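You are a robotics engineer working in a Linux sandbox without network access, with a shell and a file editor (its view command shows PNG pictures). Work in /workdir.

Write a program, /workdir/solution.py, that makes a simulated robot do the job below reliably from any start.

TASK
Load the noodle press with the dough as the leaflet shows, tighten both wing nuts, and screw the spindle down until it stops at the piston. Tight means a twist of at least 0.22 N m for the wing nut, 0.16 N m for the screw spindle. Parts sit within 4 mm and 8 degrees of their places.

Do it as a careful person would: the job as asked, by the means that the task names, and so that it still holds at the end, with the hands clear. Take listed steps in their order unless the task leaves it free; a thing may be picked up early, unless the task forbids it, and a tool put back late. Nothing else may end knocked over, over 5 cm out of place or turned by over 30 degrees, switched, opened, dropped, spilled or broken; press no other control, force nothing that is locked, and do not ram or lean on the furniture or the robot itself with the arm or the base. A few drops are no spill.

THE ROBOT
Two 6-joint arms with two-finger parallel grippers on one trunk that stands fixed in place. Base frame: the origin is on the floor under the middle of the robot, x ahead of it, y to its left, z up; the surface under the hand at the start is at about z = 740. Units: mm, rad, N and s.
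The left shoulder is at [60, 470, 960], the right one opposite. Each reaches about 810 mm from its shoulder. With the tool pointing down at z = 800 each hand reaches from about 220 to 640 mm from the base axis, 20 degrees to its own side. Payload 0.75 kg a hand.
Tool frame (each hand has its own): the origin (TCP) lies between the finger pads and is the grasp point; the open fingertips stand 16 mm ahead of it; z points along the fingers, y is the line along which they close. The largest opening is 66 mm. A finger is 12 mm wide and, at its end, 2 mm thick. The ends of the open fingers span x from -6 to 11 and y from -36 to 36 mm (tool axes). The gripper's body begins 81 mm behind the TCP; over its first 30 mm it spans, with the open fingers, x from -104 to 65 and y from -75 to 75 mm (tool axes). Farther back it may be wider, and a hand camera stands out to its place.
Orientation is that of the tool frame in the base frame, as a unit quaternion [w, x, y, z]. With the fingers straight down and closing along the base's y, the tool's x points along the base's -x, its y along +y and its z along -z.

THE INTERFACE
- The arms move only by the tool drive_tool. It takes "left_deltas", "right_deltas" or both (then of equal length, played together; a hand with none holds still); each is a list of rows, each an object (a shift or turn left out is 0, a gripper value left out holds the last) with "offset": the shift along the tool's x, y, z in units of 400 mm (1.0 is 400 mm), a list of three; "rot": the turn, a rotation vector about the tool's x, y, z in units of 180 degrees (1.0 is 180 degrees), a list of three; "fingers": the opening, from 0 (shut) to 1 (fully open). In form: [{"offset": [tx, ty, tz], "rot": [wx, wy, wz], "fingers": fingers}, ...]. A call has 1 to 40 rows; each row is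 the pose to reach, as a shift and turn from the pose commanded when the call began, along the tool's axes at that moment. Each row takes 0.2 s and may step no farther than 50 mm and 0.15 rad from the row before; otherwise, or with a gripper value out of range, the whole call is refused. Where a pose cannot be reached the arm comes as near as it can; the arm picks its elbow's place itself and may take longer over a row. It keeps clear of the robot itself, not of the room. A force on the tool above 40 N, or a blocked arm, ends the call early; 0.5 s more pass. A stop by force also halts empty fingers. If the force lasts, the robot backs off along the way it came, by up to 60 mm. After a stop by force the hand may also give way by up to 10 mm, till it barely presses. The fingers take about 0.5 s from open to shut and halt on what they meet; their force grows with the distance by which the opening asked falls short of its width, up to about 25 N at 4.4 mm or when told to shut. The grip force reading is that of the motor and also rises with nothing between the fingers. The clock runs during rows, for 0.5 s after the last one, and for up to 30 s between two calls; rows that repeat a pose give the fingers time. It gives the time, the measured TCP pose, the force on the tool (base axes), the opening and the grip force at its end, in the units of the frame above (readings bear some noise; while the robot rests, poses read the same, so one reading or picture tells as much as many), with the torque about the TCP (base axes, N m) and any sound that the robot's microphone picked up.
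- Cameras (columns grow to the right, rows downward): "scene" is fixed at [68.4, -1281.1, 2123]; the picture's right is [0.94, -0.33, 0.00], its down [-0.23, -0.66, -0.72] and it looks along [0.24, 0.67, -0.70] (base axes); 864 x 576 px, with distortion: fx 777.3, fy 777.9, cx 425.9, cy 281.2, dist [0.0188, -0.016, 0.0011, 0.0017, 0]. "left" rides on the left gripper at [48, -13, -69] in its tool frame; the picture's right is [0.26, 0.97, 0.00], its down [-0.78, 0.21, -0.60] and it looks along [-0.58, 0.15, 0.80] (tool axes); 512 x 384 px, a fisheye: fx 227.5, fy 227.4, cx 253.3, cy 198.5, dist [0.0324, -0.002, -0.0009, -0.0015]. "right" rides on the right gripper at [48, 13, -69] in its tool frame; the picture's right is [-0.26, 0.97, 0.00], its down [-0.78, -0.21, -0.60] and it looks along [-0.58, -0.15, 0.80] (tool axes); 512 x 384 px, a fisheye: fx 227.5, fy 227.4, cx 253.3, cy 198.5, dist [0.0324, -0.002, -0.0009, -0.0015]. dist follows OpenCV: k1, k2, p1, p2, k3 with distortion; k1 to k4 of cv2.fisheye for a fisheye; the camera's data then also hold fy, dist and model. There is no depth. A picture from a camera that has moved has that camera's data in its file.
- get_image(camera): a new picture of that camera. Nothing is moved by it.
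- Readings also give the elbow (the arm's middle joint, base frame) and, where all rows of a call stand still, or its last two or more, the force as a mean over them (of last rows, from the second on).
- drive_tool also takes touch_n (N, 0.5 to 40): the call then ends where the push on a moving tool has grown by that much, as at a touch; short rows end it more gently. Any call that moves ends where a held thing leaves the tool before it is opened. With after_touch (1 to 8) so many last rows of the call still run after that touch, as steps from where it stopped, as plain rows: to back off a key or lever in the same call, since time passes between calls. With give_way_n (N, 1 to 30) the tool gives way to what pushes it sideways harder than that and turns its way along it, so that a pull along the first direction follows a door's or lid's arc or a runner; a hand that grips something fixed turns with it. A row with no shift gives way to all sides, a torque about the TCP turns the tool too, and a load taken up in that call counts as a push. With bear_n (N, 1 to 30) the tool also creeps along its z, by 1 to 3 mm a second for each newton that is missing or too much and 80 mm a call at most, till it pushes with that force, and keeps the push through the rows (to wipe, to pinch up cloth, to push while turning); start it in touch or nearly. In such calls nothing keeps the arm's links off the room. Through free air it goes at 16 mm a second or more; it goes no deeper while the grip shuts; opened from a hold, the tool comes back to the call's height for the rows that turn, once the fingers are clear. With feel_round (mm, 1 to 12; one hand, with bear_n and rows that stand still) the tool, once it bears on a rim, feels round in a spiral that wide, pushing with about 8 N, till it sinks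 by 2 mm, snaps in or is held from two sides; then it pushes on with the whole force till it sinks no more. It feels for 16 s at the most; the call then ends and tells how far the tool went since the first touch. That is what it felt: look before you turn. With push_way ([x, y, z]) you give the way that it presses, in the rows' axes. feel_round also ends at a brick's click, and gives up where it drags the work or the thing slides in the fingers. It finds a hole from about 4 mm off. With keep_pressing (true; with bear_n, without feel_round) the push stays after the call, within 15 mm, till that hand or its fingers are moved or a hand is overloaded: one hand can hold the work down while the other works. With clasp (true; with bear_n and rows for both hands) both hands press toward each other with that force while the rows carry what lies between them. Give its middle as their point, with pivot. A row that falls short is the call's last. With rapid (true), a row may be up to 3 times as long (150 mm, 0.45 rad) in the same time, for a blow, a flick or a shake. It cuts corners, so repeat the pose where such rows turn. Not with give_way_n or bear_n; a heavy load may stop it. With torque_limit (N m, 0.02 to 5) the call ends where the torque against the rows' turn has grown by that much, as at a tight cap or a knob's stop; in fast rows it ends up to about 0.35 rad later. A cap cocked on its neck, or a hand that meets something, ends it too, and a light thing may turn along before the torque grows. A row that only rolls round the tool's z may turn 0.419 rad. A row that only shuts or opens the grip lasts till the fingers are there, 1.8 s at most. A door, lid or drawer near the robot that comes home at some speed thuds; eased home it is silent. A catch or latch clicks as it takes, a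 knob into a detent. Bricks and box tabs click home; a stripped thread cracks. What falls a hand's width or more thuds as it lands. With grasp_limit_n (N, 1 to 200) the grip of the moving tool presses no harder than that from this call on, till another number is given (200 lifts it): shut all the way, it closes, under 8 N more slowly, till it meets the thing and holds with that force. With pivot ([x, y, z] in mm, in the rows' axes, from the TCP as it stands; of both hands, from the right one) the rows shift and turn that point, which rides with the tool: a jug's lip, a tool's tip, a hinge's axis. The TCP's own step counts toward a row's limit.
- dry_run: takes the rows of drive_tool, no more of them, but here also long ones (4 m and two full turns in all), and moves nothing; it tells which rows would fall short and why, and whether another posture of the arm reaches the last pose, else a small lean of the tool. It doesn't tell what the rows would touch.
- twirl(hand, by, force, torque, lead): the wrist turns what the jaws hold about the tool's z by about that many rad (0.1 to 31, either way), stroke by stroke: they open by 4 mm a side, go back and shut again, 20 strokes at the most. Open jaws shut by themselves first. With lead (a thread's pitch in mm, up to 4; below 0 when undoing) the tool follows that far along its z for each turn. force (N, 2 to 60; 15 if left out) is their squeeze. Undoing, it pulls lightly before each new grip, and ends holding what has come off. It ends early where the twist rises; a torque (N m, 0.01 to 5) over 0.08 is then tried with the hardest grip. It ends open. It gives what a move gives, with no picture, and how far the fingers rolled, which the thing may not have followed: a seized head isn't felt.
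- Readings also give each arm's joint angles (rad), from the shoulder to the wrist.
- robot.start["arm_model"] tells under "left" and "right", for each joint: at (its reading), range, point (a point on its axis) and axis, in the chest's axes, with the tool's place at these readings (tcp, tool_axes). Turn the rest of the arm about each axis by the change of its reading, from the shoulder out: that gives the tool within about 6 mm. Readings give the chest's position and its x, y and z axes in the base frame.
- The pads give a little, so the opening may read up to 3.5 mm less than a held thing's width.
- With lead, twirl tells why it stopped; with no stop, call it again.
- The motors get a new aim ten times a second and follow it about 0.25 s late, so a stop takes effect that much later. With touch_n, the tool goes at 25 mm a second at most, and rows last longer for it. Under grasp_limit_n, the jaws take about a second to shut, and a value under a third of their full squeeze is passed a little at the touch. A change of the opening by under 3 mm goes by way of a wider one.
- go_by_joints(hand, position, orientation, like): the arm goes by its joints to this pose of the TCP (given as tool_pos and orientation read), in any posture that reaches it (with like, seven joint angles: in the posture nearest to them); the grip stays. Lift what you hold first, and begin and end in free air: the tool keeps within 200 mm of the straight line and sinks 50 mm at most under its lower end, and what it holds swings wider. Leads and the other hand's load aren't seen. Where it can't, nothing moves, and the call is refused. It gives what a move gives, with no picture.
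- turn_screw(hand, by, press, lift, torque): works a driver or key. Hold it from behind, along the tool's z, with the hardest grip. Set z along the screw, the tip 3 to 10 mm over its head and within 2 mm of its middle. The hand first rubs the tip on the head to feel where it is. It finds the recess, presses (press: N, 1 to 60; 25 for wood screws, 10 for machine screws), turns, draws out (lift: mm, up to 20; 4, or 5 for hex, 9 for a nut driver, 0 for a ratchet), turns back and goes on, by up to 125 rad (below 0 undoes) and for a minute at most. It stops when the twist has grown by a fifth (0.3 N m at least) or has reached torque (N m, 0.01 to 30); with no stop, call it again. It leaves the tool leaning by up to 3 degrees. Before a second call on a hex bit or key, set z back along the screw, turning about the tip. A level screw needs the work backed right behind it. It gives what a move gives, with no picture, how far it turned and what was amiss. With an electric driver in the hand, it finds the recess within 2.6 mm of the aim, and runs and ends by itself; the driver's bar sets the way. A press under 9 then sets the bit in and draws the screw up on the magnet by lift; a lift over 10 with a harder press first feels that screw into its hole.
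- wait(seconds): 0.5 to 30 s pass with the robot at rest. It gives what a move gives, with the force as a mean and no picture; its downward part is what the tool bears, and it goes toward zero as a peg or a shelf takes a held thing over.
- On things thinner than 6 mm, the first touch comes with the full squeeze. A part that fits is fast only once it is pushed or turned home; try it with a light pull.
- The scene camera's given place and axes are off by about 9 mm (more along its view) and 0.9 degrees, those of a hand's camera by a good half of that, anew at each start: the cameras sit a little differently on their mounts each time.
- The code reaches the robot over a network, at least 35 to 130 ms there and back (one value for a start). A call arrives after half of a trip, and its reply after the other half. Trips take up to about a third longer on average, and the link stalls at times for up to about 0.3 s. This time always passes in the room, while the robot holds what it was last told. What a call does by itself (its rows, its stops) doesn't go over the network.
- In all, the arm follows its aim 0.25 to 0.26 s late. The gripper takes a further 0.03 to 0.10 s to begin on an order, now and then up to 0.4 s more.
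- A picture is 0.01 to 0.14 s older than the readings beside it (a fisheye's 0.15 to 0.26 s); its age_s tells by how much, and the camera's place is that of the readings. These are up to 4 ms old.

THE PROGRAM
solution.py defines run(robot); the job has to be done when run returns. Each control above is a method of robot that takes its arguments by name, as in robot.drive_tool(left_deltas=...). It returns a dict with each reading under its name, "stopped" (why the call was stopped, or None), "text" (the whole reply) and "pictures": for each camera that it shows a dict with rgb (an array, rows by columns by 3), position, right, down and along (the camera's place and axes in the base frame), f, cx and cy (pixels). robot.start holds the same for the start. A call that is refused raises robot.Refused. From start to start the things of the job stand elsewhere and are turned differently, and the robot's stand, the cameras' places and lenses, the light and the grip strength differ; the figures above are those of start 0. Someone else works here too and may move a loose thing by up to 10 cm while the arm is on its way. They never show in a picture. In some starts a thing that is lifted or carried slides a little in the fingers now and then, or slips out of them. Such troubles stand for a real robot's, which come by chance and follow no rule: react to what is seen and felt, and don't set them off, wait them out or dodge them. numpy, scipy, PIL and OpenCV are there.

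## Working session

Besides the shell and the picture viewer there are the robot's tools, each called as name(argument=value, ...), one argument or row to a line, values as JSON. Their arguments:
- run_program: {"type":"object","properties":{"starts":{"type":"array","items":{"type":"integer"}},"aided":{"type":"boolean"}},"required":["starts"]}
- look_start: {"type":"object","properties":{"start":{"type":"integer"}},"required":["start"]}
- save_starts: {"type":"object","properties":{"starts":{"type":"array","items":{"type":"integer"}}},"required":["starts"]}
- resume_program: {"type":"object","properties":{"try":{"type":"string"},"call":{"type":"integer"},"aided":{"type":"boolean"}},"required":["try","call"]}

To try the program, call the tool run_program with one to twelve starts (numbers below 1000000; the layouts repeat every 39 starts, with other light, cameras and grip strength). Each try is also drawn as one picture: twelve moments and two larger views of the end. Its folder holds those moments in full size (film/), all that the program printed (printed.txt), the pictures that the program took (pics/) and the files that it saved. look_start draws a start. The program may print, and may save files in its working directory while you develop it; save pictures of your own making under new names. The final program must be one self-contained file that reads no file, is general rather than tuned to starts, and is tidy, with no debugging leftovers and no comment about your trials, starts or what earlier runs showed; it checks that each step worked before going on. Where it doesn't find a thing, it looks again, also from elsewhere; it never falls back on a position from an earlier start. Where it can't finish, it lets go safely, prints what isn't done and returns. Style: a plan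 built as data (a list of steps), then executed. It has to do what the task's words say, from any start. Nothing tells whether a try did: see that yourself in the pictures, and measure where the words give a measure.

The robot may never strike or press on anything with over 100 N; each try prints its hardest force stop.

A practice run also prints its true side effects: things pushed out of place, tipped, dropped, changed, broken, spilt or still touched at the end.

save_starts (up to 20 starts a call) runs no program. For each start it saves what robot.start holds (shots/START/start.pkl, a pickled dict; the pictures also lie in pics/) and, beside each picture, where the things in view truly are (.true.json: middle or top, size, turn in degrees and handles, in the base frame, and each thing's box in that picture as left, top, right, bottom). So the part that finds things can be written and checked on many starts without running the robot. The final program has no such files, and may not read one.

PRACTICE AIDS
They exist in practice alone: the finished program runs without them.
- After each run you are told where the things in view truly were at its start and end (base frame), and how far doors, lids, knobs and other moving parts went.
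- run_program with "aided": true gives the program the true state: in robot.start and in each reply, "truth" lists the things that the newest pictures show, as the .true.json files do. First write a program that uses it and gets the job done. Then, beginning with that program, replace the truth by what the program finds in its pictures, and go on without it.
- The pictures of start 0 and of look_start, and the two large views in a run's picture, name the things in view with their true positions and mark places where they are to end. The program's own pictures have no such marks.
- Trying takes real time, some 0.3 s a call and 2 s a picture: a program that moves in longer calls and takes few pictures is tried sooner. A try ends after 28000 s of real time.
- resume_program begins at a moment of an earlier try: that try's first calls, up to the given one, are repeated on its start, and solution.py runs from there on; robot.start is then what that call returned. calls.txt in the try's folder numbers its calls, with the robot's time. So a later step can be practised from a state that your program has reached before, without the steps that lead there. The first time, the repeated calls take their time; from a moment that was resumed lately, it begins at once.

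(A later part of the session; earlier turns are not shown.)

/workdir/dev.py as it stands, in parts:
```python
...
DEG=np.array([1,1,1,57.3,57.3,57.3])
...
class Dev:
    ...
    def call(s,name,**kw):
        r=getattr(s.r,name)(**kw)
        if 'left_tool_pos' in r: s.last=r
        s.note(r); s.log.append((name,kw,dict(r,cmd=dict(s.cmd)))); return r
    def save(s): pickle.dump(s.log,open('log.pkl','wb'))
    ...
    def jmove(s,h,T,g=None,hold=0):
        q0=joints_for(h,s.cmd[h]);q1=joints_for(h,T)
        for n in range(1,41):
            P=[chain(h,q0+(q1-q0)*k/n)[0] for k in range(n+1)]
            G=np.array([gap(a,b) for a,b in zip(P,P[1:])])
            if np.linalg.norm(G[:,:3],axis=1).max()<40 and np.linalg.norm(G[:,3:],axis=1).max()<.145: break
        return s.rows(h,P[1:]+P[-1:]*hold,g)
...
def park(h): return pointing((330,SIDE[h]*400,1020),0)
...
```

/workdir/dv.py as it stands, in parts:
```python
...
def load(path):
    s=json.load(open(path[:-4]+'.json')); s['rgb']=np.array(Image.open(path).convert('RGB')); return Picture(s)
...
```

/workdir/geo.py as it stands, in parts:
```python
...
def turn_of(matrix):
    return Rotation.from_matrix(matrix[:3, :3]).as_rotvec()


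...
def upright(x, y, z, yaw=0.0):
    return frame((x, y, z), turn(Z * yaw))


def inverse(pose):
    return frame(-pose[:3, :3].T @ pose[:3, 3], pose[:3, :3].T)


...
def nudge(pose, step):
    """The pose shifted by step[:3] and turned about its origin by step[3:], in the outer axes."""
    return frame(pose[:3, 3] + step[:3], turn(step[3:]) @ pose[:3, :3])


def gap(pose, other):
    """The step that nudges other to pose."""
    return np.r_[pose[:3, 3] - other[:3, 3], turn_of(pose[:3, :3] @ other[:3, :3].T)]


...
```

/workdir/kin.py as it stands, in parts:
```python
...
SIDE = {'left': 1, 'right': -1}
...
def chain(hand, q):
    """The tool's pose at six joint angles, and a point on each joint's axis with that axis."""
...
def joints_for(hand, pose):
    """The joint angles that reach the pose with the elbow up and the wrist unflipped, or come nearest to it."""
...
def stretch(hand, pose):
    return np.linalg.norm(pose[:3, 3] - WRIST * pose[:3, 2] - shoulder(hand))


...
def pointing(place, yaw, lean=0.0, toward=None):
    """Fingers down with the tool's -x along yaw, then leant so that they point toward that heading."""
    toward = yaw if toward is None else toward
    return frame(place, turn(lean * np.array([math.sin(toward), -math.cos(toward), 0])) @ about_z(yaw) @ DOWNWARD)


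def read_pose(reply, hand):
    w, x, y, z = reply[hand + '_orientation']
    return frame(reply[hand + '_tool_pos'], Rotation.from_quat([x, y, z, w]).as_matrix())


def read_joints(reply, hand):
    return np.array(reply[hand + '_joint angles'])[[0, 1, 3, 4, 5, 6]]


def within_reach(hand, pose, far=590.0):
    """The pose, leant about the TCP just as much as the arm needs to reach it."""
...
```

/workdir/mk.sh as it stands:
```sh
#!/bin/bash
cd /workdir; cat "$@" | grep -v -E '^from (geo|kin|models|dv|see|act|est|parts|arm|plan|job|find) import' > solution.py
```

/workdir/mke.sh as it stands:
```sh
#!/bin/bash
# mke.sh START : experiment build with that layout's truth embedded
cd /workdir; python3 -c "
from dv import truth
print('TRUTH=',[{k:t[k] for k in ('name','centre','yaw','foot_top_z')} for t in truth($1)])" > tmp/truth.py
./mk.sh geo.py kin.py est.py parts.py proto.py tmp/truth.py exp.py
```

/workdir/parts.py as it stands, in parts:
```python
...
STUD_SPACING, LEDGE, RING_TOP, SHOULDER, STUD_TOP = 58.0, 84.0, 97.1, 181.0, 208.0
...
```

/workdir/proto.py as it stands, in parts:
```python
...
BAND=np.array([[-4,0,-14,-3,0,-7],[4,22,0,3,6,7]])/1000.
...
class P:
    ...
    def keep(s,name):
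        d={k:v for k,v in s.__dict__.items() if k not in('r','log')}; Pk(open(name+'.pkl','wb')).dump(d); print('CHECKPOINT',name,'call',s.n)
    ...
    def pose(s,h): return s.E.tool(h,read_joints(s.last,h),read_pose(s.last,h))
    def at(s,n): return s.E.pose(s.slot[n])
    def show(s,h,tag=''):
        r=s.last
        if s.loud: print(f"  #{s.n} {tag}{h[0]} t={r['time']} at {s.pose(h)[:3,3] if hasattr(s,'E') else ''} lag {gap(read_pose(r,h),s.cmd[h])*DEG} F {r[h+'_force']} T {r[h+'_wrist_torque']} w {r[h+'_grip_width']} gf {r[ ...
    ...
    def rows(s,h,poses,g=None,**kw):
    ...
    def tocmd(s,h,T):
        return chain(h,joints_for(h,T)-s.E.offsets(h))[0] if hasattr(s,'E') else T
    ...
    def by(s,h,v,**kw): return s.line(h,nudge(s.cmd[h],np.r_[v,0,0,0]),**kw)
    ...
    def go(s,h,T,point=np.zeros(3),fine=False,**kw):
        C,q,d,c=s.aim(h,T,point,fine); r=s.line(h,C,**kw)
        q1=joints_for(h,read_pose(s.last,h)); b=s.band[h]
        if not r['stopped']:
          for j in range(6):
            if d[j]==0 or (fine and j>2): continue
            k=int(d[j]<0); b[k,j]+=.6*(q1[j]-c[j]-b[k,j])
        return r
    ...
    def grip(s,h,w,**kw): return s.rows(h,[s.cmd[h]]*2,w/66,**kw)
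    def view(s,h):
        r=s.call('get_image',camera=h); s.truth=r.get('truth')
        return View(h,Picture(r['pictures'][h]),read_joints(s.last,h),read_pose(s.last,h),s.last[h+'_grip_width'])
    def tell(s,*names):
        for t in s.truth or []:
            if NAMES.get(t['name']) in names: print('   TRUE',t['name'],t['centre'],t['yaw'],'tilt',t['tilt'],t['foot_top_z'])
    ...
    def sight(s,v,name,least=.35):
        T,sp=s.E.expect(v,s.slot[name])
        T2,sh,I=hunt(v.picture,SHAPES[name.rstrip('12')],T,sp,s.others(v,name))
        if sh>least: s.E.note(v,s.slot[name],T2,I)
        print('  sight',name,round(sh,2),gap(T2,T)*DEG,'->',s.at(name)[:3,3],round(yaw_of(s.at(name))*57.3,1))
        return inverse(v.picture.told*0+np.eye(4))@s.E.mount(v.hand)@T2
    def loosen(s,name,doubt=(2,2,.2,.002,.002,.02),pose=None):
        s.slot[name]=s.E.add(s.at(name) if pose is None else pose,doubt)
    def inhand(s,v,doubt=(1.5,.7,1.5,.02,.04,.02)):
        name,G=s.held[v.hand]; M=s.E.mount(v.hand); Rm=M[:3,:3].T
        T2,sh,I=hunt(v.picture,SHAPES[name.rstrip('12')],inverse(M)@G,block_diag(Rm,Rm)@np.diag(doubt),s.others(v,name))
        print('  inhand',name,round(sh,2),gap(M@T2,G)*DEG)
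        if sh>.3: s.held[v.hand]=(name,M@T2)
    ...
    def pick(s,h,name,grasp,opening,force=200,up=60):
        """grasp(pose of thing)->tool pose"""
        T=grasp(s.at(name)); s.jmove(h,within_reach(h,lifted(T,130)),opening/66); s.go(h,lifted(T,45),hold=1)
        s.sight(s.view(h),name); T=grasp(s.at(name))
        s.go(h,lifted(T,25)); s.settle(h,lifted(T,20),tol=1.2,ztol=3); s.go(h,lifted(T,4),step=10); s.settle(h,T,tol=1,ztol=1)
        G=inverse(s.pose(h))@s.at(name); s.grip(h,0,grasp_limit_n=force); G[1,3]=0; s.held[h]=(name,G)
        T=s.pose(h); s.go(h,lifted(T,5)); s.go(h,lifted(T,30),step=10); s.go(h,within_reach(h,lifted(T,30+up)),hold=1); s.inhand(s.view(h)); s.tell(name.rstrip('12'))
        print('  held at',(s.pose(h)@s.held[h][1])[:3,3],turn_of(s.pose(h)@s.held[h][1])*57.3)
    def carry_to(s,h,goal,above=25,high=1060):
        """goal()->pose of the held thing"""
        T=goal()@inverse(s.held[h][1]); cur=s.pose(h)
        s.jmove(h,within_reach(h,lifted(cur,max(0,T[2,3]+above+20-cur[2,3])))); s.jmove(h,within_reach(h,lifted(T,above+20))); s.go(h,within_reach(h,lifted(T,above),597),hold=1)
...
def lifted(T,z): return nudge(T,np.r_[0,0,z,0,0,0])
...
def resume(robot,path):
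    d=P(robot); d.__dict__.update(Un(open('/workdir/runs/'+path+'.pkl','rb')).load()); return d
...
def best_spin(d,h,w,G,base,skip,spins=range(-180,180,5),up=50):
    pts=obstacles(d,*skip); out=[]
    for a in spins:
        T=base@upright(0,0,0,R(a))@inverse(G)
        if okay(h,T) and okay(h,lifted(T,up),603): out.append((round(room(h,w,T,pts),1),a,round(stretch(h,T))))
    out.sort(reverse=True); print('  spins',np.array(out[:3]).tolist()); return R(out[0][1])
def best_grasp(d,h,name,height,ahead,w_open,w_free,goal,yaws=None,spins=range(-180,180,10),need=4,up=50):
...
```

resume_program(
  try="013_start8",
  call=110,
  aided=true,
)

```text
start 8: the program ran to its end; ended at 139 s after 6 calls; force stops 0; side effects: press barrel is still touched; picture: runs/014_start8/film.png
truly, at the start (base frame, mm): noodle disc middle [523.0, 286.0, 782.0], turned 63.0 degrees; press barrel middle [438.0, 491.0, 775.0], turned 98.0 degrees; rice dough roll middle [304.0, 146.0, 762.0], turned -131.0 degrees; piston middle [277.0, 12.0, 762.0], turned -149.0 degrees; bridge bar middle [370.0, -188.0, 750.0], turned -177.0 degrees; wing nut middle [475.0, -69.0, 752.0], turned 38.0 degrees; wing nut middle [527.0, -277.0, 752.0], turned 167.0 degrees; screw spindle middle [496.0, 233.0, 786.0], turned -27.0 degrees; press stand middle [444.0, 70.0, 844.0], turned -90.0 degrees; parts block middle [510.0, 260.0, 760.0], turned -117.0 degrees; leaflet middle [699.0, -178.0, 873.0], turned -86.0 degrees; steel saucer middle [320.0, 390.0, 745.0], turned 90.0 degrees
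truly, at the end (base frame, mm): noodle disc middle [420.0, 71.0, 825.0], turned 6.0 degrees; press barrel middle [420.0, 65.0, 866.0], turned 175.0 degrees; rice dough roll middle [304.0, 146.0, 762.0], turned -131.0 degrees; piston middle [277.0, 12.0, 762.0], turned -149.0 degrees; bridge bar middle [370.0, -188.0, 750.0], turned -177.0 degrees; wing nut middle [475.0, -69.0, 752.0], turned 38.0 degrees; wing nut middle [527.0, -277.0, 752.0], turned 167.0 degrees; screw spindle middle [496.0, 231.0, 786.0], turned -23.0 degrees; press stand middle [444.0, 70.0, 844.0], turned -90.0 degrees; parts block middle [510.0, 260.0, 760.0], turned -117.0 degrees; leaflet middle [699.0, -178.0, 873.0], turned -86.0 degrees; steel saucer middle [320.0, 390.0, 745.0], turned 90.0 degrees
  #111 l t=136.2 at [416.76  57.56 898.16] lag [0. 0. 0. 0. 0. 0.] F [-3.0, 4.2, -1.0] T [-0.05, -0.03, 0.02] w 53.1 gf 33.9 stopped in row 3 (left hand): it sank and bears again, or is held from two sides; the commanded pose is now the measured one 
   text: ['the left tool went since the first touch: [-2.3, -6.5, -6.3]', 'stopped in row 3 (left hand): it sank and bears again, or is held from two sides; the commanded pose is now the measured one']
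[418.09  60.6  830.21]
time: 136.2
left_tool_pos: [417.8, 56.8, 899.3]
left_orientation: [0.018, 0.671, 0.74, -0.046]
left_force: [-3.0, 4.2, -1.0]
left_mean force: [-2.81, 0.07, 7.03]
left_wrist_torque: [-0.05, -0.03, 0.02]
left_grip_width: 53.1
left_finger_force: 33.9
left_joint angles: [0.826, 0.714, 0.0, 1.023, 0.091, 1.361, -0.667]
left_elbow: [224.4, 291.4, 1147.5]
right_tool_pos: [321.4, -393.3, 1021.8]
right_orientation: [-0.017, -0.017, 0.998, 0.055]
right_force: [0.3, -0.6, 1.0]
right_mean force: [0.14, 0.17, -0.05]
right_wrist_torque: [0.0, 0.0, -0.03]
right_grip_width: 66.2
right_finger_force: 0.1
right_joint angles: [0.202, -0.269, 0.0, 1.99, 0.117, 1.435, 0.15]
right_elbow: [37.6, -476.7, 1264.8]
left joints allow a turn about the tool's z of: [2.269, -3.665]
the left tool went since the first touch: [-2.3, -6.5, -6.3]
chest position: [0.0, 0.1, 959.8]
chest axes: [[1.0, 0.0, 0.0], [0.0, 1.0, 0.0], [0.0, 0.0, 1.0]]
stopped in row 3 (left hand): it sank and bears again, or is held from two sides; the commanded pose is now the measured one
   TRUE press barrel [420.0, 66.0, 867.0] 175.0 tilt 11 [827.0, 907.0]
   TRUE press stand [444.0, 70.0, 844.0] -90.0 tilt 0 [740.0, 948.0]
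  #113 l t=137.1 at [416.79  57.6  898.16] lag [0. 0. 0. 0. 0. 0.] F [-1.9, 3.7, -1.2] T [-0.04, -0.05, 0.03] w 53.1 gf 33.1  
[418.13  60.64 830.22]
  #114 l t=138.6 at [417.55  56.08 896.82] lag [ 0.9  -1.4  -1.3  -0.55 -0.27  0.02] F [0.1, -0.2, 9.4] T [0.17, 0.21, 0.08] w 53.1 gf 32.7  
   text: []
[419.18  58.44 828.85]
  #115 l t=139.4 at [417.55  56.08 896.82] lag [ 0.9  -1.4  -1.3  -0.55 -0.27  0.02] F [0.4, -0.6, 8.9] T [0.18, 0.24, 0.04] w 53.1 gf 33.2  
[419.18  58.44 828.85]
   TRUE press barrel [420.0, 65.0, 866.0] 175.0 tilt 10 [826.0, 906.0]
   TRUE press stand [444.0, 70.0, 844.0] -90.0 tilt 0 [740.0, 948.0]
CHECKPOINT barrel_in call 116
```

```bash
cd /workdir && cut -c1-400 runs/014_start8/printed.txt | head -12
```

```text
  #111 l t=136.2 at [416.76  57.56 898.16] lag [0. 0. 0. 0. 0. 0.] F [-3.0, 4.2, -1.0] T [-0.05, -0.03, 0.02] w 53.1 gf 33.9 stopped in row 3 (left hand): it sank and bears again, or is held from two sides; the commanded pose is now the measured one 
   text: ['the left tool went since the first touch: [-2.3, -6.5, -6.3]', 'stopped in row 3 (left hand): it sank and bears again, or is held from two sides; the commanded pose is now the measured one']
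[418.09  60.6  830.21]
time: 136.2
left_tool_pos: [417.8, 56.8, 899.3]
left_orientation: [0.018, 0.671, 0.74, -0.046]
left_force: [-3.0, 4.2, -1.0]
left_mean force: [-2.81, 0.07, 7.03]
left_wrist_torque: [-0.05, -0.03, 0.02]
left_grip_width: 53.1
left_finger_force: 33.9
left_joint angles: [0.826, 0.714, 0.0, 1.023, 0.091, 1.361, -0.667]
```

```bash
cd /workdir && cat > tmp/a.py <<'E'
import sys; sys.path.insert(0,'/workdir')
from dv import *
h='right'
L=[r for n,kw,r in pickle.load(open('runs/008_start0/log.pkl','rb')) if n=='drive_tool'][2:]
c0=joints_for(h,L[0]['cmd'][h]); print(c0)
for i in list(range(92,124))+list(range(130,150)):
    r=L[i]; c=joints_for(h,r['cmd'][h])
    print(i,np.round((c-c0)*1000).astype(int),np.round((read_joints(r,h)-c0)*1000).astype(int),gap(read_pose(r,h),r['cmd'][h])*[1,1,1,1e3,1e3,1e3],r[h+'_force'],r[h+'_wrist_torque'],r[h+'_elbow'])
E
python3 tmp/a.py
```

```text
[ 0.76  0.49  1.13 -0.01  1.37  0.06]
92 [ 0  0  0 28  0  0] [-1  8 -6 25  6  0] [ 0.69 -1.27 -2.83 -8.22  3.14 -3.22] [-1.8, -1.9, -0.9] [-0.02, -0.04, -0.01] [202.3, -335.7, 1197.0]
93 [ 0  0  0 30  0  0] [-1  8 -6 25  6  0] [ 0.96 -1.56 -2.73 -9.66  1.76 -3.12] [-0.7, -3.0, -2.2] [-0.02, -0.04, 0.01] [202.3, -335.7, 1197.0]
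94 [ 0  0  0 32  0  0] [-1  8 -6 25  6  0] [  1.13  -1.64  -2.74 -11.11   0.39  -3.02] [-4.0, -4.2, -2.2] [0.01, -0.04, 0.05] [202.3, -335.7, 1197.0]
95 [ 0  0  0 34  0  0] [-1 10 -6 30  4  0] [ 1.1  -0.63 -2.25 -5.86  3.52 -0.45] [0.5, -0.8, -0.4] [-0.08, 0.02, 0.0] [202.3, -335.7, 1197.0]
96 [ 0  0  0 36  0  0] [-1  8 -6 32  6  0] [ 0.87 -0.91 -2.26 -7.99  4.02 -0.27] [-2.4, -2.0, -1.1] [0.01, -0.11, 0.06] [202.3, -335.7, 1197.0]
97 [ 0  0  0 34  0  0] [-1  8 -6 32  6  0] [ 0.5  -0.33 -2.35 -6.42  5.48 -2.24] [-2.0, -2.5, -0.5] [0.02, -0.1, 0.03] [202.3, -335.7, 1197.0]
98 [ 0  0  0 32  0  0] [-1 10 -7 32  6  0] [ 0.33 -0.04 -2.24 -4.97  6.86 -2.34] [-2.0, -2.1, -1.6] [0.01, -0.06, 0.05] [202.3, -335.7, 1197.0]
99 [ 0  0  0 30  0  0] [-1 10 -7 33  6  0] [-0.04  0.34 -2.23 -3.53  8.23 -2.45] [-0.6, 0.3, -0.2] [-0.02, -0.03, 0.01] [202.3, -335.7, 1197.0]
100 [ 0  0  0 28  0  0] [-1 10 -7 30  6  0] [ 0.19  0.53 -2.13 -1.53  7.66 -0.75] [1.5, 1.4, -0.1] [0.0, 0.09, 0.01] [202.3, -335.7, 1197.0]
101 [ 0  0  0 26  0  0] [-1 10 -7 30  4  0] [-0.08  0.71 -2.12 -0.08  9.04 -0.85] [0.4, 0.2, 0.1] [0.0, 0.04, 0.0] [202.3, -335.7, 1197.0]
102 [ 0  0  0 24  0  0] [-1 10 -7 30  4  0] [-0.35  0.99 -2.11 -0.51  9.73 -1.08] [0.3, -0.5, 0.6] [-0.01, 0.05, 0.02] [202.3, -335.7, 1197.0]
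103 [ 0  0  0 22  0  0] [-1  8 -7 25 11  0] [-0.62 -0.62 -2.51 -5.24 11.02 -3.38] [-3.4, -3.6, -1.6] [0.1, -0.04, 0.01] [202.3, -335.7, 1197.0]
104 [ 0  0  0 20  0  0] [-1 10 -7 23 11  0] [-0.79 -0.34 -2.4  -5.67 11.71 -3.61] [-2.1, -1.2, -1.6] [-0.02, 0.09, 0.01] [202.3, -335.7, 1197.0]
105 [ 0  0  0 18  0  0] [-1 10 -7 23 11  0] [-0.96 -0.05 -2.3  -4.22 13.09 -3.72] [-1.1, -1.1, -1.3] [-0.04, 0.11, 0.0] [202.3, -335.7, 1197.0]
106 [ 0  0  0 16  0  0] [-1 10 -7 23 11  0] [-1.13  0.23 -2.3  -2.77 14.47 -3.82] [-1.9, -1.6, -0.1] [-0.06, 0.1, 0.03] [202.3, -335.7, 1197.0]
107 [ 0  0  0 14  0  0] [-1 10 -7 14  6  0] [ 0.5   0.11 -2.09 -3.67  4.36 -2.78] [1.6, 1.1, 0.2] [-0.01, 0.09, 0.03] [202.3, -335.7, 1197.0]
108 [ 0  0  0 12  0  0] [-1 10 -7 14  6  0] [ 0.23  0.3  -2.09 -2.22  5.73 -2.88] [2.3, 2.0, 0.7] [-0.04, 0.05, 0.02] [202.3, -335.7, 1197.0]
109 [ 0  0  0 10  0  0] [-1 10 -7 14  6  0] [-0.05  0.58 -2.09 -0.77  7.11 -2.97] [-0.1, 0.0, -0.2] [0.0, 0.05, 0.01] [202.3, -335.7, 1197.0]
110 [0 0 0 8 0 0] [-1 10 -7 14  6  0] [-0.32  0.86 -2.09  0.67  8.49 -3.07] [0.3, -0.3, 0.1] [0.0, 0.02, 0.02] [202.3, -335.7, 1197.0]
111 [0 0 0 6 0 0] [-1 10 -7 14  6  0] [-0.59  1.15 -2.09  2.12  9.86 -3.17] [3.0, 2.1, 1.1] [-0.06, 0.09, 0.01] [202.3, -335.7, 1197.0]
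112 [0 0 0 4 0 0] [-1  8 -7 14  6  0] [-0.86  1.43 -2.09  3.57 11.24 -3.27] [1.8, 1.7, 1.0] [-0.04, 0.06, -0.03] [202.3, -335.7, 1197.0]
113 [0 0 0 2 0 0] [-1  8 -7  9 13  0] [-1.23 -0.08 -2.2  -4.67 15.45 -1.89] [-3.8, -3.6, -2.3] [0.08, -0.01, -0.01] [202.3, -335.7, 1197.0]
114 [0 0 0 0 0 0] [-1  8 -7 -1 11  2] [ 0.3  -0.9  -2.1  -7.93  6.47 -2.09] [-1.6, -2.0, -1.0] [-0.02, 0.11, 0.03] [202.3, -335.7, 1197.0]
115 [ 0  0  0 -2  0  0] [-1  8 -7 -1  9  2] [ 0.23 -0.62 -2.1  -6.48  7.84 -2.19] [-0.7, -1.5, 0.1] [-0.05, 0.1, 0.01] [202.3, -335.7, 1197.0]
116 [ 0  0  0 -4  0  0] [-1 10 -7 -1  4  2] [ 0.16  0.57 -1.61 -1.79  6.16 -2.25] [3.3, 3.4, 1.9] [-0.01, 0.09, 0.02] [202.3, -335.7, 1197.0]
117 [ 0  0  0 -6  0  0] [-1 10 -7 -1  4  2] [-0.11  0.85 -1.71 -0.35  7.53 -2.34] [1.8, 2.2, 0.9] [-0.01, 0.07, -0.03] [202.3, -335.7, 1197.0]
118 [ 0  0  0 -8  0  0] [-1 10 -7 -1  4  2] [-0.38  1.13 -1.72  1.1   8.91 -2.44] [2.5, 2.2, 1.4] [0.02, 0.04, -0.01] [202.3, -335.7, 1197.0]
119 [0 0 0 0 0 0] [-1  8 -7  0  4  2] [ 0.4   0.2  -1.8  -2.81  4.08 -1.91] [0.9, 0.1, 0.6] [-0.04, 0.05, 0.01] [202.3, -335.7, 1197.0]
120 [0 0 0 0 2 0] [-1  8 -7  0  4  2] [ 0.69  0.47 -1.74 -1.43  2.64 -1.89] [2.9, 2.4, 1.4] [-0.03, -0.02, 0.04] [202.3, -335.7, 1197.0]
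121 [0 0 0 0 4 0] [-1  8 -7  0  4  2] [ 0.87  0.75 -1.78 -0.05  1.19 -1.87] [2.8, 3.0, 1.7] [-0.01, -0.04, 0.02] [202.3, -335.7, 1197.0]
122 [0 0 0 0 6 0] [-1  8 -7  0 14  2] [ 0.06 -0.58 -2.22 -5.89  7.88 -2.56] [-1.9, -2.3, -1.0] [0.04, -0.04, 0.01] [202.3, -335.7, 1197.0]
123 [0 0 0 0 8 0] [-1  8 -7  0 14  2] [ 0.34 -0.31 -2.07 -4.51  6.43 -2.54] [-2.0, -1.7, -1.6] [0.04, -0.02, -0.02] [202.3, -335.7, 1197.0]
130 [ 0  0  0  0 22  0] [-1  8 -6  0 21  2] [ 1.05  1.01 -2.09  1.22  1.23 -2.41] [5.1, 4.2, 1.1] [-0.06, 0.04, 0.01] [202.3, -335.7, 1197.0]
131 [ 0  0  0  0 24  0] [-1  8 -6  0 26  2] [ 0.43  0.39 -2.24 -2.01  6.6  -2.35] [-0.3, -1.4, 0.1] [0.04, -0.03, 0.06] [202.3, -335.7, 1197.0]
132 [ 0  0  0  0 26  0] [-1  8 -6  0 28  2] [ 0.42  0.36 -2.29 -4.39  3.78 -2.57] [-0.7, 0.3, 0.0] [0.06, -0.05, 0.05] [202.3, -335.7, 1197.0]
133 [ 0  0  0  0 28  0] [-1  8 -6  0 28  2] [ 0.71  0.64 -2.14 -3.01  2.33 -2.55] [-0.3, -0.5, 0.2] [0.06, -0.08, 0.04] [202.3, -335.7, 1197.0]
134 [ 0  0  0  0 30  0] [-1  8 -6  0 26  2] [ 1.29  1.21 -2.19  2.81  0.38 -2.34] [4.8, 4.1, 2.0] [-0.05, 0.08, 0.0] [202.3, -335.7, 1197.0]
135 [ 0  0  0  0 32  0] [-1  8 -6  0 32  2] [ 0.68  0.69 -2.25 -1.62  3.19 -2.43] [0.2, 0.9, 1.5] [0.05, -0.06, -0.02] [202.3, -335.7, 1197.0]
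136 [ 0  0  0  0 34  0] [-1  8 -6  0 33  2] [ 0.67  0.76 -2.2  -0.24  1.74 -2.42] [0.8, 0.4, 1.3] [0.07, -0.08, 0.01] [202.3, -335.7, 1197.0]
137 [ 0  0  0  0 36  0] [-1  8 -6  0 33  2] [ 0.96  0.94 -2.15  1.14  0.29 -2.4 ] [3.7, 2.3, 0.8] [0.02, -0.01, 0.03] [202.3, -335.7, 1197.0]
138 [ 0  0  0  0 34  0] [-1  8 -4  0 33  2] [ 0.57  0.66 -2.3  -0.24  1.74 -2.42] [1.5, 2.5, 0.5] [0.02, 0.04, 0.03] [202.3, -335.7, 1197.0]
139 [ 0  0  0  0 32  0] [-1  8 -4  0 35  2] [ 0.18  0.29 -2.35 -4.18  4.38 -2.51] [-0.9, -0.5, -0.7] [0.04, -0.05, 0.05] [199.4, -333.2, 1195.5]
140 [ 0  0  0  0 30  0] [-1  8 -4  0 35  2] [-0.11  0.01 -2.29 -5.56  5.83 -2.53] [-0.9, 0.2, -0.9] [0.07, -0.06, 0.0] [199.4, -333.2, 1195.5]
141 [ 0  0  0  0 28  0] [-1  8 -4  0 39  2] [-0.79 -1.06 -2.34 -7.62  9.15 -2.5 ] [-4.4, -5.1, -2.9] [0.07, -0.06, 0.01] [199.4, -333.2, 1195.5]
142 [ 0  0  0  0 26  0] [-1  8 -6  0 28  2] [ 0.12 -0.04 -2.19 -4.39  3.78 -2.57] [1.5, 1.9, 1.2] [-0.04, 0.07, 0.06] [199.4, -333.2, 1195.5]
143 [ 0  0  0  0 24  0] [-1  8 -6  0 28  2] [-0.17 -0.31 -2.24 -5.76  5.23 -2.59] [0.4, 1.0, 0.5] [-0.07, 0.08, 0.03] [199.4, -333.2, 1195.5]
144 [ 0  0  0  0 22  0] [-1  8 -4  0 28  2] [-0.55 -0.69 -2.29 -7.14  6.68 -2.61] [-4.4, -4.2, -1.5] [0.02, -0.05, -0.03] [199.4, -333.2, 1195.5]
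145 [ 0  0  0  0 20  0] [-1  8 -6  0 28  2] [-0.84 -0.86 -2.24 -8.52  8.13 -2.63] [-3.0, -4.0, -2.5] [0.03, -0.09, 0.02] [199.4, -333.2, 1195.5]
146 [ 0  0  0  0 18  0] [-1  8 -6  0 18  2] [ 0.77  0.67 -2.   -0.86  2.25 -2.49] [5.1, 4.7, 1.6] [-0.02, 0.06, 0.0] [199.4, -333.2, 1195.5]
147 [ 0  0  0  0 16  0] [-1  8 -6  0 18  2] [ 0.49  0.39 -2.15 -2.24  3.7  -2.51] [0.8, 1.0, 0.1] [-0.07, 0.01, -0.01] [199.4, -333.2, 1195.5]
148 [ 0  0  0  0 14  0] [-1  8 -6  0 18  2] [ 0.   -0.08 -2.3  -3.61  5.15 -2.53] [-2.3, -2.7, -0.8] [0.09, -0.06, 0.0] [199.4, -333.2, 1195.5]
149 [ 0  0  0  0 12  0] [-1  8 -6  0 20  2] [-0.28 -0.36 -2.26 -4.99  6.6  -2.55] [-1.7, -2.5, -1.1] [0.05, -0.05, 0.02] [199.4, -333.2, 1195.5]
```

```bash
cd /workdir && cat > exp.py <<'E'
def run(robot):
    d=Dev(robot); d.loud=False; rng=np.random.default_rng(0)
    def both(PL,PR):
        kw={}
        for h,poses in (('left',PL),('right',PR)):
            kw[h+'_deltas']=[dict(offset=list((inverse(d.cmd[h])@T)[:3,3]/400),rot=list(turn_of(inverse(d.cmd[h])@T)/math.pi)) for T in poses]; d.cmd[h]=poses[-1]
        d.call('drive_tool',**kw); return [gap(read_pose(d.last,h),d.cmd[h]) for h in SIDE]
    try:
        for h in SIDE: d.jmove(h,park(h))
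        B={'left':pointing((480,130,1000),-.7,.6),'right':pointing((330,-150,1000),.8,.1)}
        for h in SIDE: d.jmove(h,B[h]); print(stretch(h,B[h]),joints_for(h,B[h]))
        def path(h,off,kind,U,n):
            T=nudge(B[h],np.r_[off,0,0,0]); q=joints_for(h,T)
            if kind=='up': return [nudge(T,np.r_[0,0,U*k/n,0,0,0]) for k in [n,n]+list(range(n-1,-1,-1))]
            if kind=='joint': return [chain(h,q+np.array([.6,-1,-.6,1,1,1])*U/1000*k/n)[0] for k in [n,n]+list(range(n-1,-1,-1))]
            if kind=='ring': return [chain(h,q+np.array([.5,1,1,1,1,1])*U/1000*k/n*(-1)**k)[0] for k in range(n,-1,-1)]
        for kind,U,n in (('up',10,1),('up',10,4),('up',25,2),('up',25,8),('joint',25,1),('joint',25,4),('joint',50,3),('joint',50,10),('ring',30,6),('ring',30,12)):
            E=[]
            for t in range(8):
                off=rng.uniform(-1.5,1.5,3); E.append(both(*[path(h,off,kind,U,n) for h in SIDE]))
            E=np.array(E)[1:]*DEG
            print(kind,U,n,'L',E[:,0,:3].mean(0),E[:,0].std(0),'R',E[:,1,:3].mean(0),E[:,1].std(0))
    finally: d.save()
E
./mk.sh geo.py kin.py dev.py exp.py
```

```text
(no output)
```

run_program(
  starts=[8,0],
  aided=true,
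)

```text
start 8: the program crashed; ended at 125 s after 69 calls; force stops 0; side effects: none; picture: runs/015_start8/film.png
truly, at the start (base frame, mm): noodle disc middle [523.0, 286.0, 782.0], turned 63.0 degrees; press barrel middle [438.0, 491.0, 775.0], turned 98.0 degrees; rice dough roll middle [304.0, 146.0, 762.0], turned -131.0 degrees; piston middle [277.0, 12.0, 762.0], turned -149.0 degrees; bridge bar middle [370.0, -188.0, 750.0], turned -177.0 degrees; wing nut middle [475.0, -69.0, 752.0], turned 38.0 degrees; wing nut middle [527.0, -277.0, 752.0], turned 167.0 degrees; screw spindle middle [496.0, 233.0, 786.0], turned -27.0 degrees; press stand middle [444.0, 70.0, 844.0], turned -90.0 degrees; parts block middle [510.0, 260.0, 760.0], turned -117.0 degrees; leaflet middle [699.0, -178.0, 873.0], turned -86.0 degrees; steel saucer middle [320.0, 390.0, 745.0], turned 90.0 degrees
truly, at the end (base frame, mm): noodle disc middle [523.0, 286.0, 782.0], turned 63.0 degrees; press barrel middle [438.0, 491.0, 775.0], turned 98.0 degrees; rice dough roll middle [304.0, 146.0, 762.0], turned -131.0 degrees; piston middle [277.0, 12.0, 762.0], turned -149.0 degrees; bridge bar middle [370.0, -188.0, 750.0], turned -177.0 degrees; wing nut middle [475.0, -69.0, 752.0], turned 38.0 degrees; wing nut middle [527.0, -277.0, 752.0], turned 167.0 degrees; screw spindle middle [496.0, 233.0, 786.0], turned -27.0 degrees; press stand middle [444.0, 70.0, 844.0], turned -90.0 degrees; parts block middle [510.0, 260.0, 760.0], turned -117.0 degrees; leaflet middle [699.0, -178.0, 873.0], turned -86.0 degrees; steel saucer middle [320.0, 390.0, 745.0], turned 90.0 degrees
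474.1119344304786 [ 0.68  0.26  1.54  0.02  0.74 -0.04]
464.9099984066969 [ 0.87  0.15  1.59 -0.01  1.31  0.08]
up 10 1 L [0.64 0.66 3.08] [0.69 0.53 1.89 0.15 0.16 0.15] R [1.12 0.48 4.83] [0.96 0.76 0.91 0.12 0.04 0.12]
up 10 4 L [0.38 0.22 4.43] [0.43 0.39 1.57 0.08 0.16 0.01] R [0.38 0.8  4.  ] [0.57 0.42 0.45 0.06 0.06 0.  ]
up 25 2 L [0.32 0.85 4.42] [0.27 0.6  1.75 0.13 0.11 0.04] R [0.92 0.59 3.52] [0.87 0.61 1.37 0.14 0.12 0.05]
up 25 8 L [-0.4  -0.33  3.99] [0.5  0.8  1.56 0.1  0.13 0.06] R [0.18 1.1  4.26] [0.64 0.64 0.82 0.13 0.09 0.05]
joint 25 1 L [-2.18 -2.88  4.73] [0.46 0.61 0.46 0.15 0.17 0.12] R [-1.62  1.92  6.65] [0.47 0.39 0.89 0.18 0.1  0.17]
joint 25 4 L [-2.76 -2.76  4.81] [0.72 0.44 0.85 0.08 0.16 0.13] R [-1.38  1.84  5.27] [0.35 0.36 0.94 0.18 0.07 0.09]
joint 50 3 L [-2.94 -2.45  5.78] [0.3  0.35 0.52 0.16 0.1  0.13] R [-1.22  1.73  6.24] [0.4  0.41 0.54 0.09 0.14 0.09]
joint 50 10 L [-2.64 -2.82  5.13] [0.41 0.5  0.66 0.1  0.13 0.11] R [-1.19  1.75  5.9 ] [0.36 0.27 0.48 0.13 0.13 0.09]
Traceback (most recent call last):
  File "solution.py", line 567, in run
    off=rng.uniform(-1.5,1.5,3); E.append(both(*[path(h,off,kind,U,n) for h in SIDE]))
                                          ~~~~^^^^^^^^^^^^^^^^^^^^^^^^^^^^^^^^^^^^^^^
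  File "solution.py", line 554, in both
    d.call('drive_tool',**kw); return [gap(read_pose(d.last,h),d.cmd[h]) for h in SIDE]
    ~~~~~~^^^^^^^^^^^^^^^^^^^
  File "solution.py", line 517, in call
    r=getattr(s.r,name)(**kw)
Refused: row 2 steps farther than a row can; nothing moved

start 0: the program crashed; ended at 128 s after 69 calls; force stops 0; side effects: none; picture: runs/015_start0/film.png
truly, at the start (base frame, mm): noodle disc middle [627.0, 275.0, 782.0], turned 66.0 degrees; press barrel middle [388.0, 220.0, 775.0], turned 83.0 degrees; rice dough roll middle [346.0, 27.0, 762.0], turned 26.0 degrees; piston middle [423.0, -141.0, 762.0], turned -70.0 degrees; bridge bar middle [435.0, -387.0, 750.0], turned 45.0 degrees; wing nut middle [460.0, -259.0, 752.0], turned 53.0 degrees; wing nut middle [620.0, -210.0, 752.0], turned 143.0 degrees; screw spindle middle [603.0, 220.0, 786.0], turned -24.0 degrees; press stand middle [544.0, 20.0, 844.0], turned -90.0 degrees; steel saucer middle [420.0, 340.0, 745.0], turned 90.0 degrees; parts block middle [615.0, 247.0, 760.0], turned -114.0 degrees
truly, at the end (base frame, mm): noodle disc middle [627.0, 275.0, 782.0], turned 66.0 degrees; press barrel middle [388.0, 220.0, 775.0], turned 83.0 degrees; rice dough roll middle [346.0, 27.0, 762.0], turned 26.0 degrees; piston middle [423.0, -141.0, 762.0], turned -70.0 degrees; bridge bar middle [435.0, -387.0, 750.0], turned 45.0 degrees; wing nut middle [460.0, -259.0, 752.0], turned 53.0 degrees; wing nut middle [620.0, -210.0, 752.0], turned 143.0 degrees; screw spindle middle [603.0, 220.0, 786.0], turned -24.0 degrees; press stand middle [544.0, 20.0, 844.0], turned -90.0 degrees; parts block middle [615.0, 247.0, 760.0], turned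 -114.0 degrees; steel saucer middle [420.0, 340.0, 745.0], turned 90.0 degrees
474.1119344304786 [ 0.68  0.26  1.54  0.02  0.74 -0.04]
464.9099984066969 [ 0.87  0.15  1.59 -0.01  1.31  0.08]
up 10 1 L [0.64 0.96 2.88] [0.55 0.53 2.18 0.17 0.16 0.04] R [1.09 0.82 4.55] [0.99 0.59 1.18 0.15 0.08 0.12]
up 10 4 L [0.12 0.36 3.33] [0.41 0.43 1.48 0.07 0.13 0.07] R [0.62 1.25 4.04] [0.45 0.47 0.43 0.07 0.04 0.  ]
up 25 2 L [0.56 0.86 3.52] [0.41 0.61 1.44 0.07 0.16 0.07] R [0.96 0.95 3.34] [0.78 0.62 1.19 0.15 0.08 0.05]
up 25 8 L [-0.46 -0.03  4.44] [0.49 0.72 1.05 0.06 0.13 0.07] R [0.94 1.35 4.96] [0.49 0.51 0.63 0.09 0.07 0.  ]
joint 25 1 L [-2.95 -2.08  4.76] [0.5  0.56 0.7  0.13 0.22 0.09] R [-1.12  1.96  5.29] [0.54 0.48 0.75 0.14 0.15 0.05]
joint 25 4 L [-2.83 -2.41  4.9 ] [0.28 0.55 0.6  0.11 0.11 0.13] R [-1.46  2.17  5.1 ] [0.22 0.43 0.7  0.2  0.16 0.08]
joint 50 3 L [-2.69 -2.32  6.05] [0.27 0.22 0.43 0.13 0.16 0.14] R [-0.98  2.2   5.98] [0.23 0.26 0.32 0.1  0.08 0.12]
joint 50 10 L [-2.56 -2.39  5.65] [0.19 0.33 0.47 0.14 0.08 0.05] R [-0.62  1.93  5.99] [0.58 0.3  0.38 0.06 0.11 0.17]
Traceback (most recent call last):
  File "solution.py", line 567, in run
    off=rng.uniform(-1.5,1.5,3); E.append(both(*[path(h,off,kind,U,n) for h in SIDE]))
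                                          ~~~~^^^^^^^^^^^^^^^^^^^^^^^^^^^^^^^^^^^^^^^
  File "solution.py", line 554, in both
    d.call('drive_tool',**kw); return [gap(read_pose(d.last,h),d.cmd[h]) for h in SIDE]
    ~~~~~~^^^^^^^^^^^^^^^^^^^
  File "solution.py", line 517, in call
    r=getattr(s.r,name)(**kw)
Refused: row 2 steps farther than a row can; nothing moved
```

```bash
cd /workdir
cat >> proto.py <<'E'
def peck(d,h,goal,depth=5,tries=10,sink=2.5,look=True,ref='stand'):
    bias=np.zeros(6); bias[2]=0
    def hop(z,off=np.zeros(2),up=True):
        G=d.held[h][1]; O=nudge(goal(),np.r_[off,z,0,0,0]); C=d.tocmd(h,nudge(O,bias)@inverse(G)); top=max(z+8,6)-z
        d.rows(h,[lifted(C,top*k) for k in ((1,1) if up else ())+(.75,.5,.25,0)]); e=gap(d.pose(h)@G,O); return e
    loud=d.loud; d.loud=False
    e=hop(14); bias-=e
    for k in range(3):
        e=hop(5); bias-=e*(1 if k==0 else .6); print('   rehearse',e*DEG)
        if look and k<2: v=d.view(h); d.inhand(v,(.5,.3,.5,.007,.015,.007)); d.sight(v,ref)
    offs=[(0,0),(0,0)]+[(1.2*math.cos(a),1.2*math.sin(a)) for a in np.arange(6)*R(60)]+[(2.4*math.cos(a),2.4*math.sin(a)) for a in np.arange(12)*R(30)]
    for k in range(tries):
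        e=hop(-depth,np.array(offs[k]),up=k>0); print('   peck',np.round(offs[k],1),e*DEG,'z',round(e[2]-depth,1),d.last[h+'_force'])
        if e[2]-depth<-sink: d.loud=loud; return True
        bias[:2]-=.4*e[:2]
    d.loud=loud
E
cat > exp.py <<'E'
def run(robot):
    d=resume(robot,'013_start8/barrel_over')
    try:
        h='left'
        def where(): print((d.pose(h)@d.held[h][1])[:3,3])
        goal=lambda: d.at('stand')@upright(0,0,RING_TOP,R(175))
        peck(d,h,goal,tries=20); d.view(h); d.tell('barrel','stand')
        d.by(h,-Z*6); where(); d.grip(h,60); d.view(h); d.tell('barrel','stand','disc')
        d.loosen('barrel',pose=lifted(d.at('stand'),87)); d.held.pop(h); d.band[h]=BAND.copy()
        T=d.pose(h); d.go(h,lifted(T,30),step=10); d.jmove(h,within_reach(h,lifted(T,110))); d.sight(d.view(h),'barrel'); d.tell('barrel'); d.keep('barrel_in')
        g,b=best_grasp(d,h,'dough',28,8,60,48,lifted(d.at('stand'),130),need=3)
        d.pick(h,'dough',g,60); G=d.held[h][1]; d.keep('dough_held')
        a=best_spin(d,h,50,G,lifted(d.at('stand'),130),['dough'])
        goal=lambda: d.at('barrel')@upright(0,0,70,a)
        d.carry_to(h,goal,55); d.go(h,lifted(goal()@inverse(G),20),step=15,hold=1)
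        peck(d,h,goal,ref='barrel'); d.by(h,-Z*20,step=5); where(); d.view(h); d.tell('dough')
        d.grip(h,52); d.view(h); d.tell('dough','barrel','stand'); d.held.pop(h); d.loosen('dough',pose=lifted(d.at('stand'),87)); d.band[h]=BAND.copy()
        T=d.pose(h); d.go(h,lifted(T,30),step=10); d.jmove(h,within_reach(h,lifted(T,110))); d.view(h); d.keep('dough_in')
    finally: d.save()
E
./mke.sh 8
```

```text
(no output)
```

resume_program(
  try="013_start8",
  call=110,
  aided=true,
)

```text
start 8: the program crashed; ended at 132 s after 14 calls; force stops 0; side effects: none; picture: runs/016_start8/film.png
truly, at the start (base frame, mm): noodle disc middle [523.0, 286.0, 782.0], turned 63.0 degrees; press barrel middle [438.0, 491.0, 775.0], turned 98.0 degrees; rice dough roll middle [304.0, 146.0, 762.0], turned -131.0 degrees; piston middle [277.0, 12.0, 762.0], turned -149.0 degrees; bridge bar middle [370.0, -188.0, 750.0], turned -177.0 degrees; wing nut middle [475.0, -69.0, 752.0], turned 38.0 degrees; wing nut middle [527.0, -277.0, 752.0], turned 167.0 degrees; screw spindle middle [496.0, 233.0, 786.0], turned -27.0 degrees; press stand middle [444.0, 70.0, 844.0], turned -90.0 degrees; parts block middle [510.0, 260.0, 760.0], turned -117.0 degrees; leaflet middle [699.0, -178.0, 873.0], turned -86.0 degrees; steel saucer middle [320.0, 390.0, 745.0], turned 90.0 degrees
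truly, at the end (base frame, mm): noodle disc middle [420.0, 71.0, 825.0], turned 6.0 degrees; press barrel middle [418.0, 69.0, 862.0], turned 176.0 degrees; rice dough roll middle [304.0, 146.0, 762.0], turned -131.0 degrees; piston middle [277.0, 12.0, 762.0], turned -149.0 degrees; bridge bar middle [370.0, -188.0, 750.0], turned -177.0 degrees; wing nut middle [475.0, -69.0, 752.0], turned 38.0 degrees; wing nut middle [527.0, -277.0, 752.0], turned 167.0 degrees; screw spindle middle [496.0, 231.0, 786.0], turned -23.0 degrees; press stand middle [444.0, 70.0, 844.0], turned -90.0 degrees; parts block middle [510.0, 260.0, 760.0], turned -117.0 degrees; leaflet middle [699.0, -178.0, 873.0], turned -86.0 degrees; steel saucer middle [320.0, 390.0, 745.0], turned 90.0 degrees
   rehearse [-0.66  0.47 -3.72  0.11  0.19  0.15]
  inhand barrel 0.66 [ 0.23  0.05 -0.54 -0.01  0.12  0.  ]
  sight stand 0.72 [-0.65 -0.22  0.15 -0.17 -0.01 -0.04] -> [417.93  70.66 740.  ] -0.1
   rehearse [-0.75  0.73 -0.32  0.32  0.25  0.18]
  inhand barrel 0.64 [0.02 0.08 0.03 0.01 0.02 0.  ]
  sight stand 0.73 [-0.63  0.09  0.1  -0.17  0.03 -0.09] -> [417.88  70.69 740.  ] -0.2
   rehearse [-0.22  0.8  -3.    0.34  0.11 -0.04]
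   peck [0 0] [-0.28 -0.63  0.29 -0.15  0.12 -0.16] z -4.7 [5.0, -6.0, -1.5]
   TRUE press barrel [420.0, 69.0, 867.0] 176.0 tilt 0 [832.0, 902.0]
   TRUE press stand [444.0, 70.0, 844.0] -90.0 tilt 0 [740.0, 948.0]
  #119 l t=128.3 at [416.5   64.56 896.18] lag [-0.71 -0.52 -4.15  0.48  0.57  0.2 ] F [3.9, -3.6, -2.3] T [0.11, 0.11, 0.06] w 53.0 gf 32.9  
[417.39  70.07 828.86]
  #120 l t=129.4 at [416.6   64.56 896.18] lag [-0.61 -0.52 -4.15  0.49  0.57  0.36] F [2.0, -2.8, 0.9] T [0.04, 0.05, 0.02] w 60.0 gf 0.1  
   TRUE noodle disc [420.0, 71.0, 825.0] 6.0 tilt 0 [823.0, 827.0]
   TRUE press barrel [418.0, 69.0, 862.0] 176.0 tilt 1 [826.0, 898.0]
   TRUE press stand [444.0, 70.0, 844.0] -90.0 tilt 0 [740.0, 948.0]
  #122 l t=130.9 at [415.65  66.11 925.05] lag [ -1.96   1.46 -13.07   1.31   1.17   0.26] F [0.3, -0.6, -2.7] T [-0.04, 0.03, 0.03] w 60.0 gf 0.2  
  #123 l t=132.1 at [ 415.78   65.26 1007.34] lag [-0.79  0.72  1.18  0.1   0.2  -0.14] F [-7.7, 7.2, -3.9] T [0.01, -0.06, -0.05] w 60.0 gf 0.1  
  sight barrel 0.83 [-1.84  1.22  0.05 -0.03  0.41  0.28] -> [416.21  69.09 827.02] -0.2
   TRUE press barrel [418.0, 69.0, 862.0] 176.0 tilt 1 [826.0, 898.0]
CHECKPOINT barrel_in call 124
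Traceback (most recent call last):
  File "solution.py", line 910, in run
    g,b=best_grasp(d,h,'dough',28,8,60,48,lifted(d.at('stand'),130),need=3)
    ^^^
TypeError: cannot unpack non-iterable NoneType object
```

```bash
cd /workdir && cut -c1-200 runs/016_start8/printed.txt | head -50
```

```text
   rehearse [-0.66  0.47 -3.72  0.11  0.19  0.15]
  inhand barrel 0.66 [ 0.23  0.05 -0.54 -0.01  0.12  0.  ]
  sight stand 0.72 [-0.65 -0.22  0.15 -0.17 -0.01 -0.04] -> [417.93  70.66 740.  ] -0.1
   rehearse [-0.75  0.73 -0.32  0.32  0.25  0.18]
  inhand barrel 0.64 [0.02 0.08 0.03 0.01 0.02 0.  ]
  sight stand 0.73 [-0.63  0.09  0.1  -0.17  0.03 -0.09] -> [417.88  70.69 740.  ] -0.2
   rehearse [-0.22  0.8  -3.    0.34  0.11 -0.04]
   peck [0 0] [-0.28 -0.63  0.29 -0.15  0.12 -0.16] z -4.7 [5.0, -6.0, -1.5]
   TRUE press barrel [420.0, 69.0, 867.0] 176.0 tilt 0 [832.0, 902.0]
   TRUE press stand [444.0, 70.0, 844.0] -90.0 tilt 0 [740.0, 948.0]
  #119 l t=128.3 at [416.5   64.56 896.18] lag [-0.71 -0.52 -4.15  0.48  0.57  0.2 ] F [3.9, -3.6, -2.3] T [0.11, 0.11, 0.06] w 53.0 gf 32.9  
[417.39  70.07 828.86]
  #120 l t=129.4 at [416.6   64.56 896.18] lag [-0.61 -0.52 -4.15  0.49  0.57  0.36] F [2.0, -2.8, 0.9] T [0.04, 0.05, 0.02] w 60.0 gf 0.1  
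   TRUE noodle disc [420.0, 71.0, 825.0] 6.0 tilt 0 [823.0, 827.0]
   TRUE press barrel [418.0, 69.0, 862.0] 176.0 tilt 1 [826.0, 898.0]
   TRUE press stand [444.0, 70.0, 844.0] -90.0 tilt 0 [740.0, 948.0]
  #122 l t=130.9 at [415.65  66.11 925.05] lag [ -1.96   1.46 -13.07   1.31   1.17   0.26] F [0.3, -0.6, -2.7] T [-0.04, 0.03, 0.03] w 60.0 gf 0.2  
  #123 l t=132.1 at [ 415.78   65.26 1007.34] lag [-0.79  0.72  1.18  0.1   0.2  -0.14] F [-7.7, 7.2, -3.9] T [0.01, -0.06, -0.05] w 60.0 gf 0.1  
  sight barrel 0.83 [-1.84  1.22  0.05 -0.03  0.41  0.28] -> [416.21  69.09 827.02] -0.2
   TRUE press barrel [418.0, 69.0, 862.0] 176.0 tilt 1 [826.0, 898.0]
CHECKPOINT barrel_in call 124
Traceback (most recent call last):
  File "solution.py", line 910, in run
    g,b=best_grasp(d,h,'dough',28,8,60,48,lifted(d.at('stand'),130),need=3)
    ^^^
TypeError: cannot unpack non-iterable NoneType object
```

```bash
cd /workdir && cat > exp.py <<'E'
def run(robot):
    d=resume(robot,'016_start8/barrel_in')
    try:
        h='left'; d.loud=False
        def where(): print((d.pose(h)@d.held[h][1])[:3,3])
        g,b=best_grasp(d,h,'dough',28,8,60,48,lifted(d.at('stand'),135),need=3)
        d.pick(h,'dough',g,60); G=d.held[h][1]; d.keep('dough_held'); print(d.last[h+'_grip_width'])
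        a=best_spin(d,h,50,G,lifted(d.at('stand'),135),['dough'])
        goal=lambda: d.at('barrel')@upright(0,0,70,a)
        d.carry_to(h,goal,55); d.go(h,lifted(goal()@inverse(G),20),step=15,hold=1)
        peck(d,h,goal,ref='barrel'); d.by(h,-Z*20,step=5); where(); d.view(h); d.tell('dough')
        d.grip(h,52); d.show(h); d.view(h); d.tell('dough','barrel','stand'); d.held.pop(h); d.loosen('dough',pose=lifted(d.at('stand'),87)); d.band[h]=BAND.copy()
        T=d.pose(h); d.go(h,lifted(T,30),step=10); d.jmove(h,within_reach(h,lifted(T,110))); d.view(h); d.jmove(h,park(h)); d.keep('dough_in')
        h='right'
        g,b=best_grasp(d,h,'piston',27,8,40,24,lifted(d.at('stand'),135),need=3)
        d.pick(h,'piston',g,40); G=d.held[h][1]; d.keep('piston_held')
        a=best_spin(d,h,24,G,lifted(d.at('stand'),135),['piston'])
        goal=lambda: d.at('barrel')@upright(0,0,70,a)
        d.carry_to(h,goal,55); d.go(h,lifted(goal()@inverse(G),20),step=15,hold=1)
        peck(d,h,goal,ref='barrel'); d.by(h,-Z*18,step=5); where(); d.view(h); d.tell('piston')
        d.grip(h,26); d.show(h); d.view(h); d.tell('dough','barrel','piston'); d.held.pop(h); d.loosen('piston',pose=lifted(d.at('stand'),132)); d.band[h]=BAND.copy()
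        T=d.pose(h); d.go(h,lifted(T,30),step=10); d.jmove(h,within_reach(h,lifted(T,110))); d.view(h); d.jmove(h,park(h)); d.keep('piston_in')
    finally: d.save()
E
./mke.sh 8
```

```text
(no output)
```

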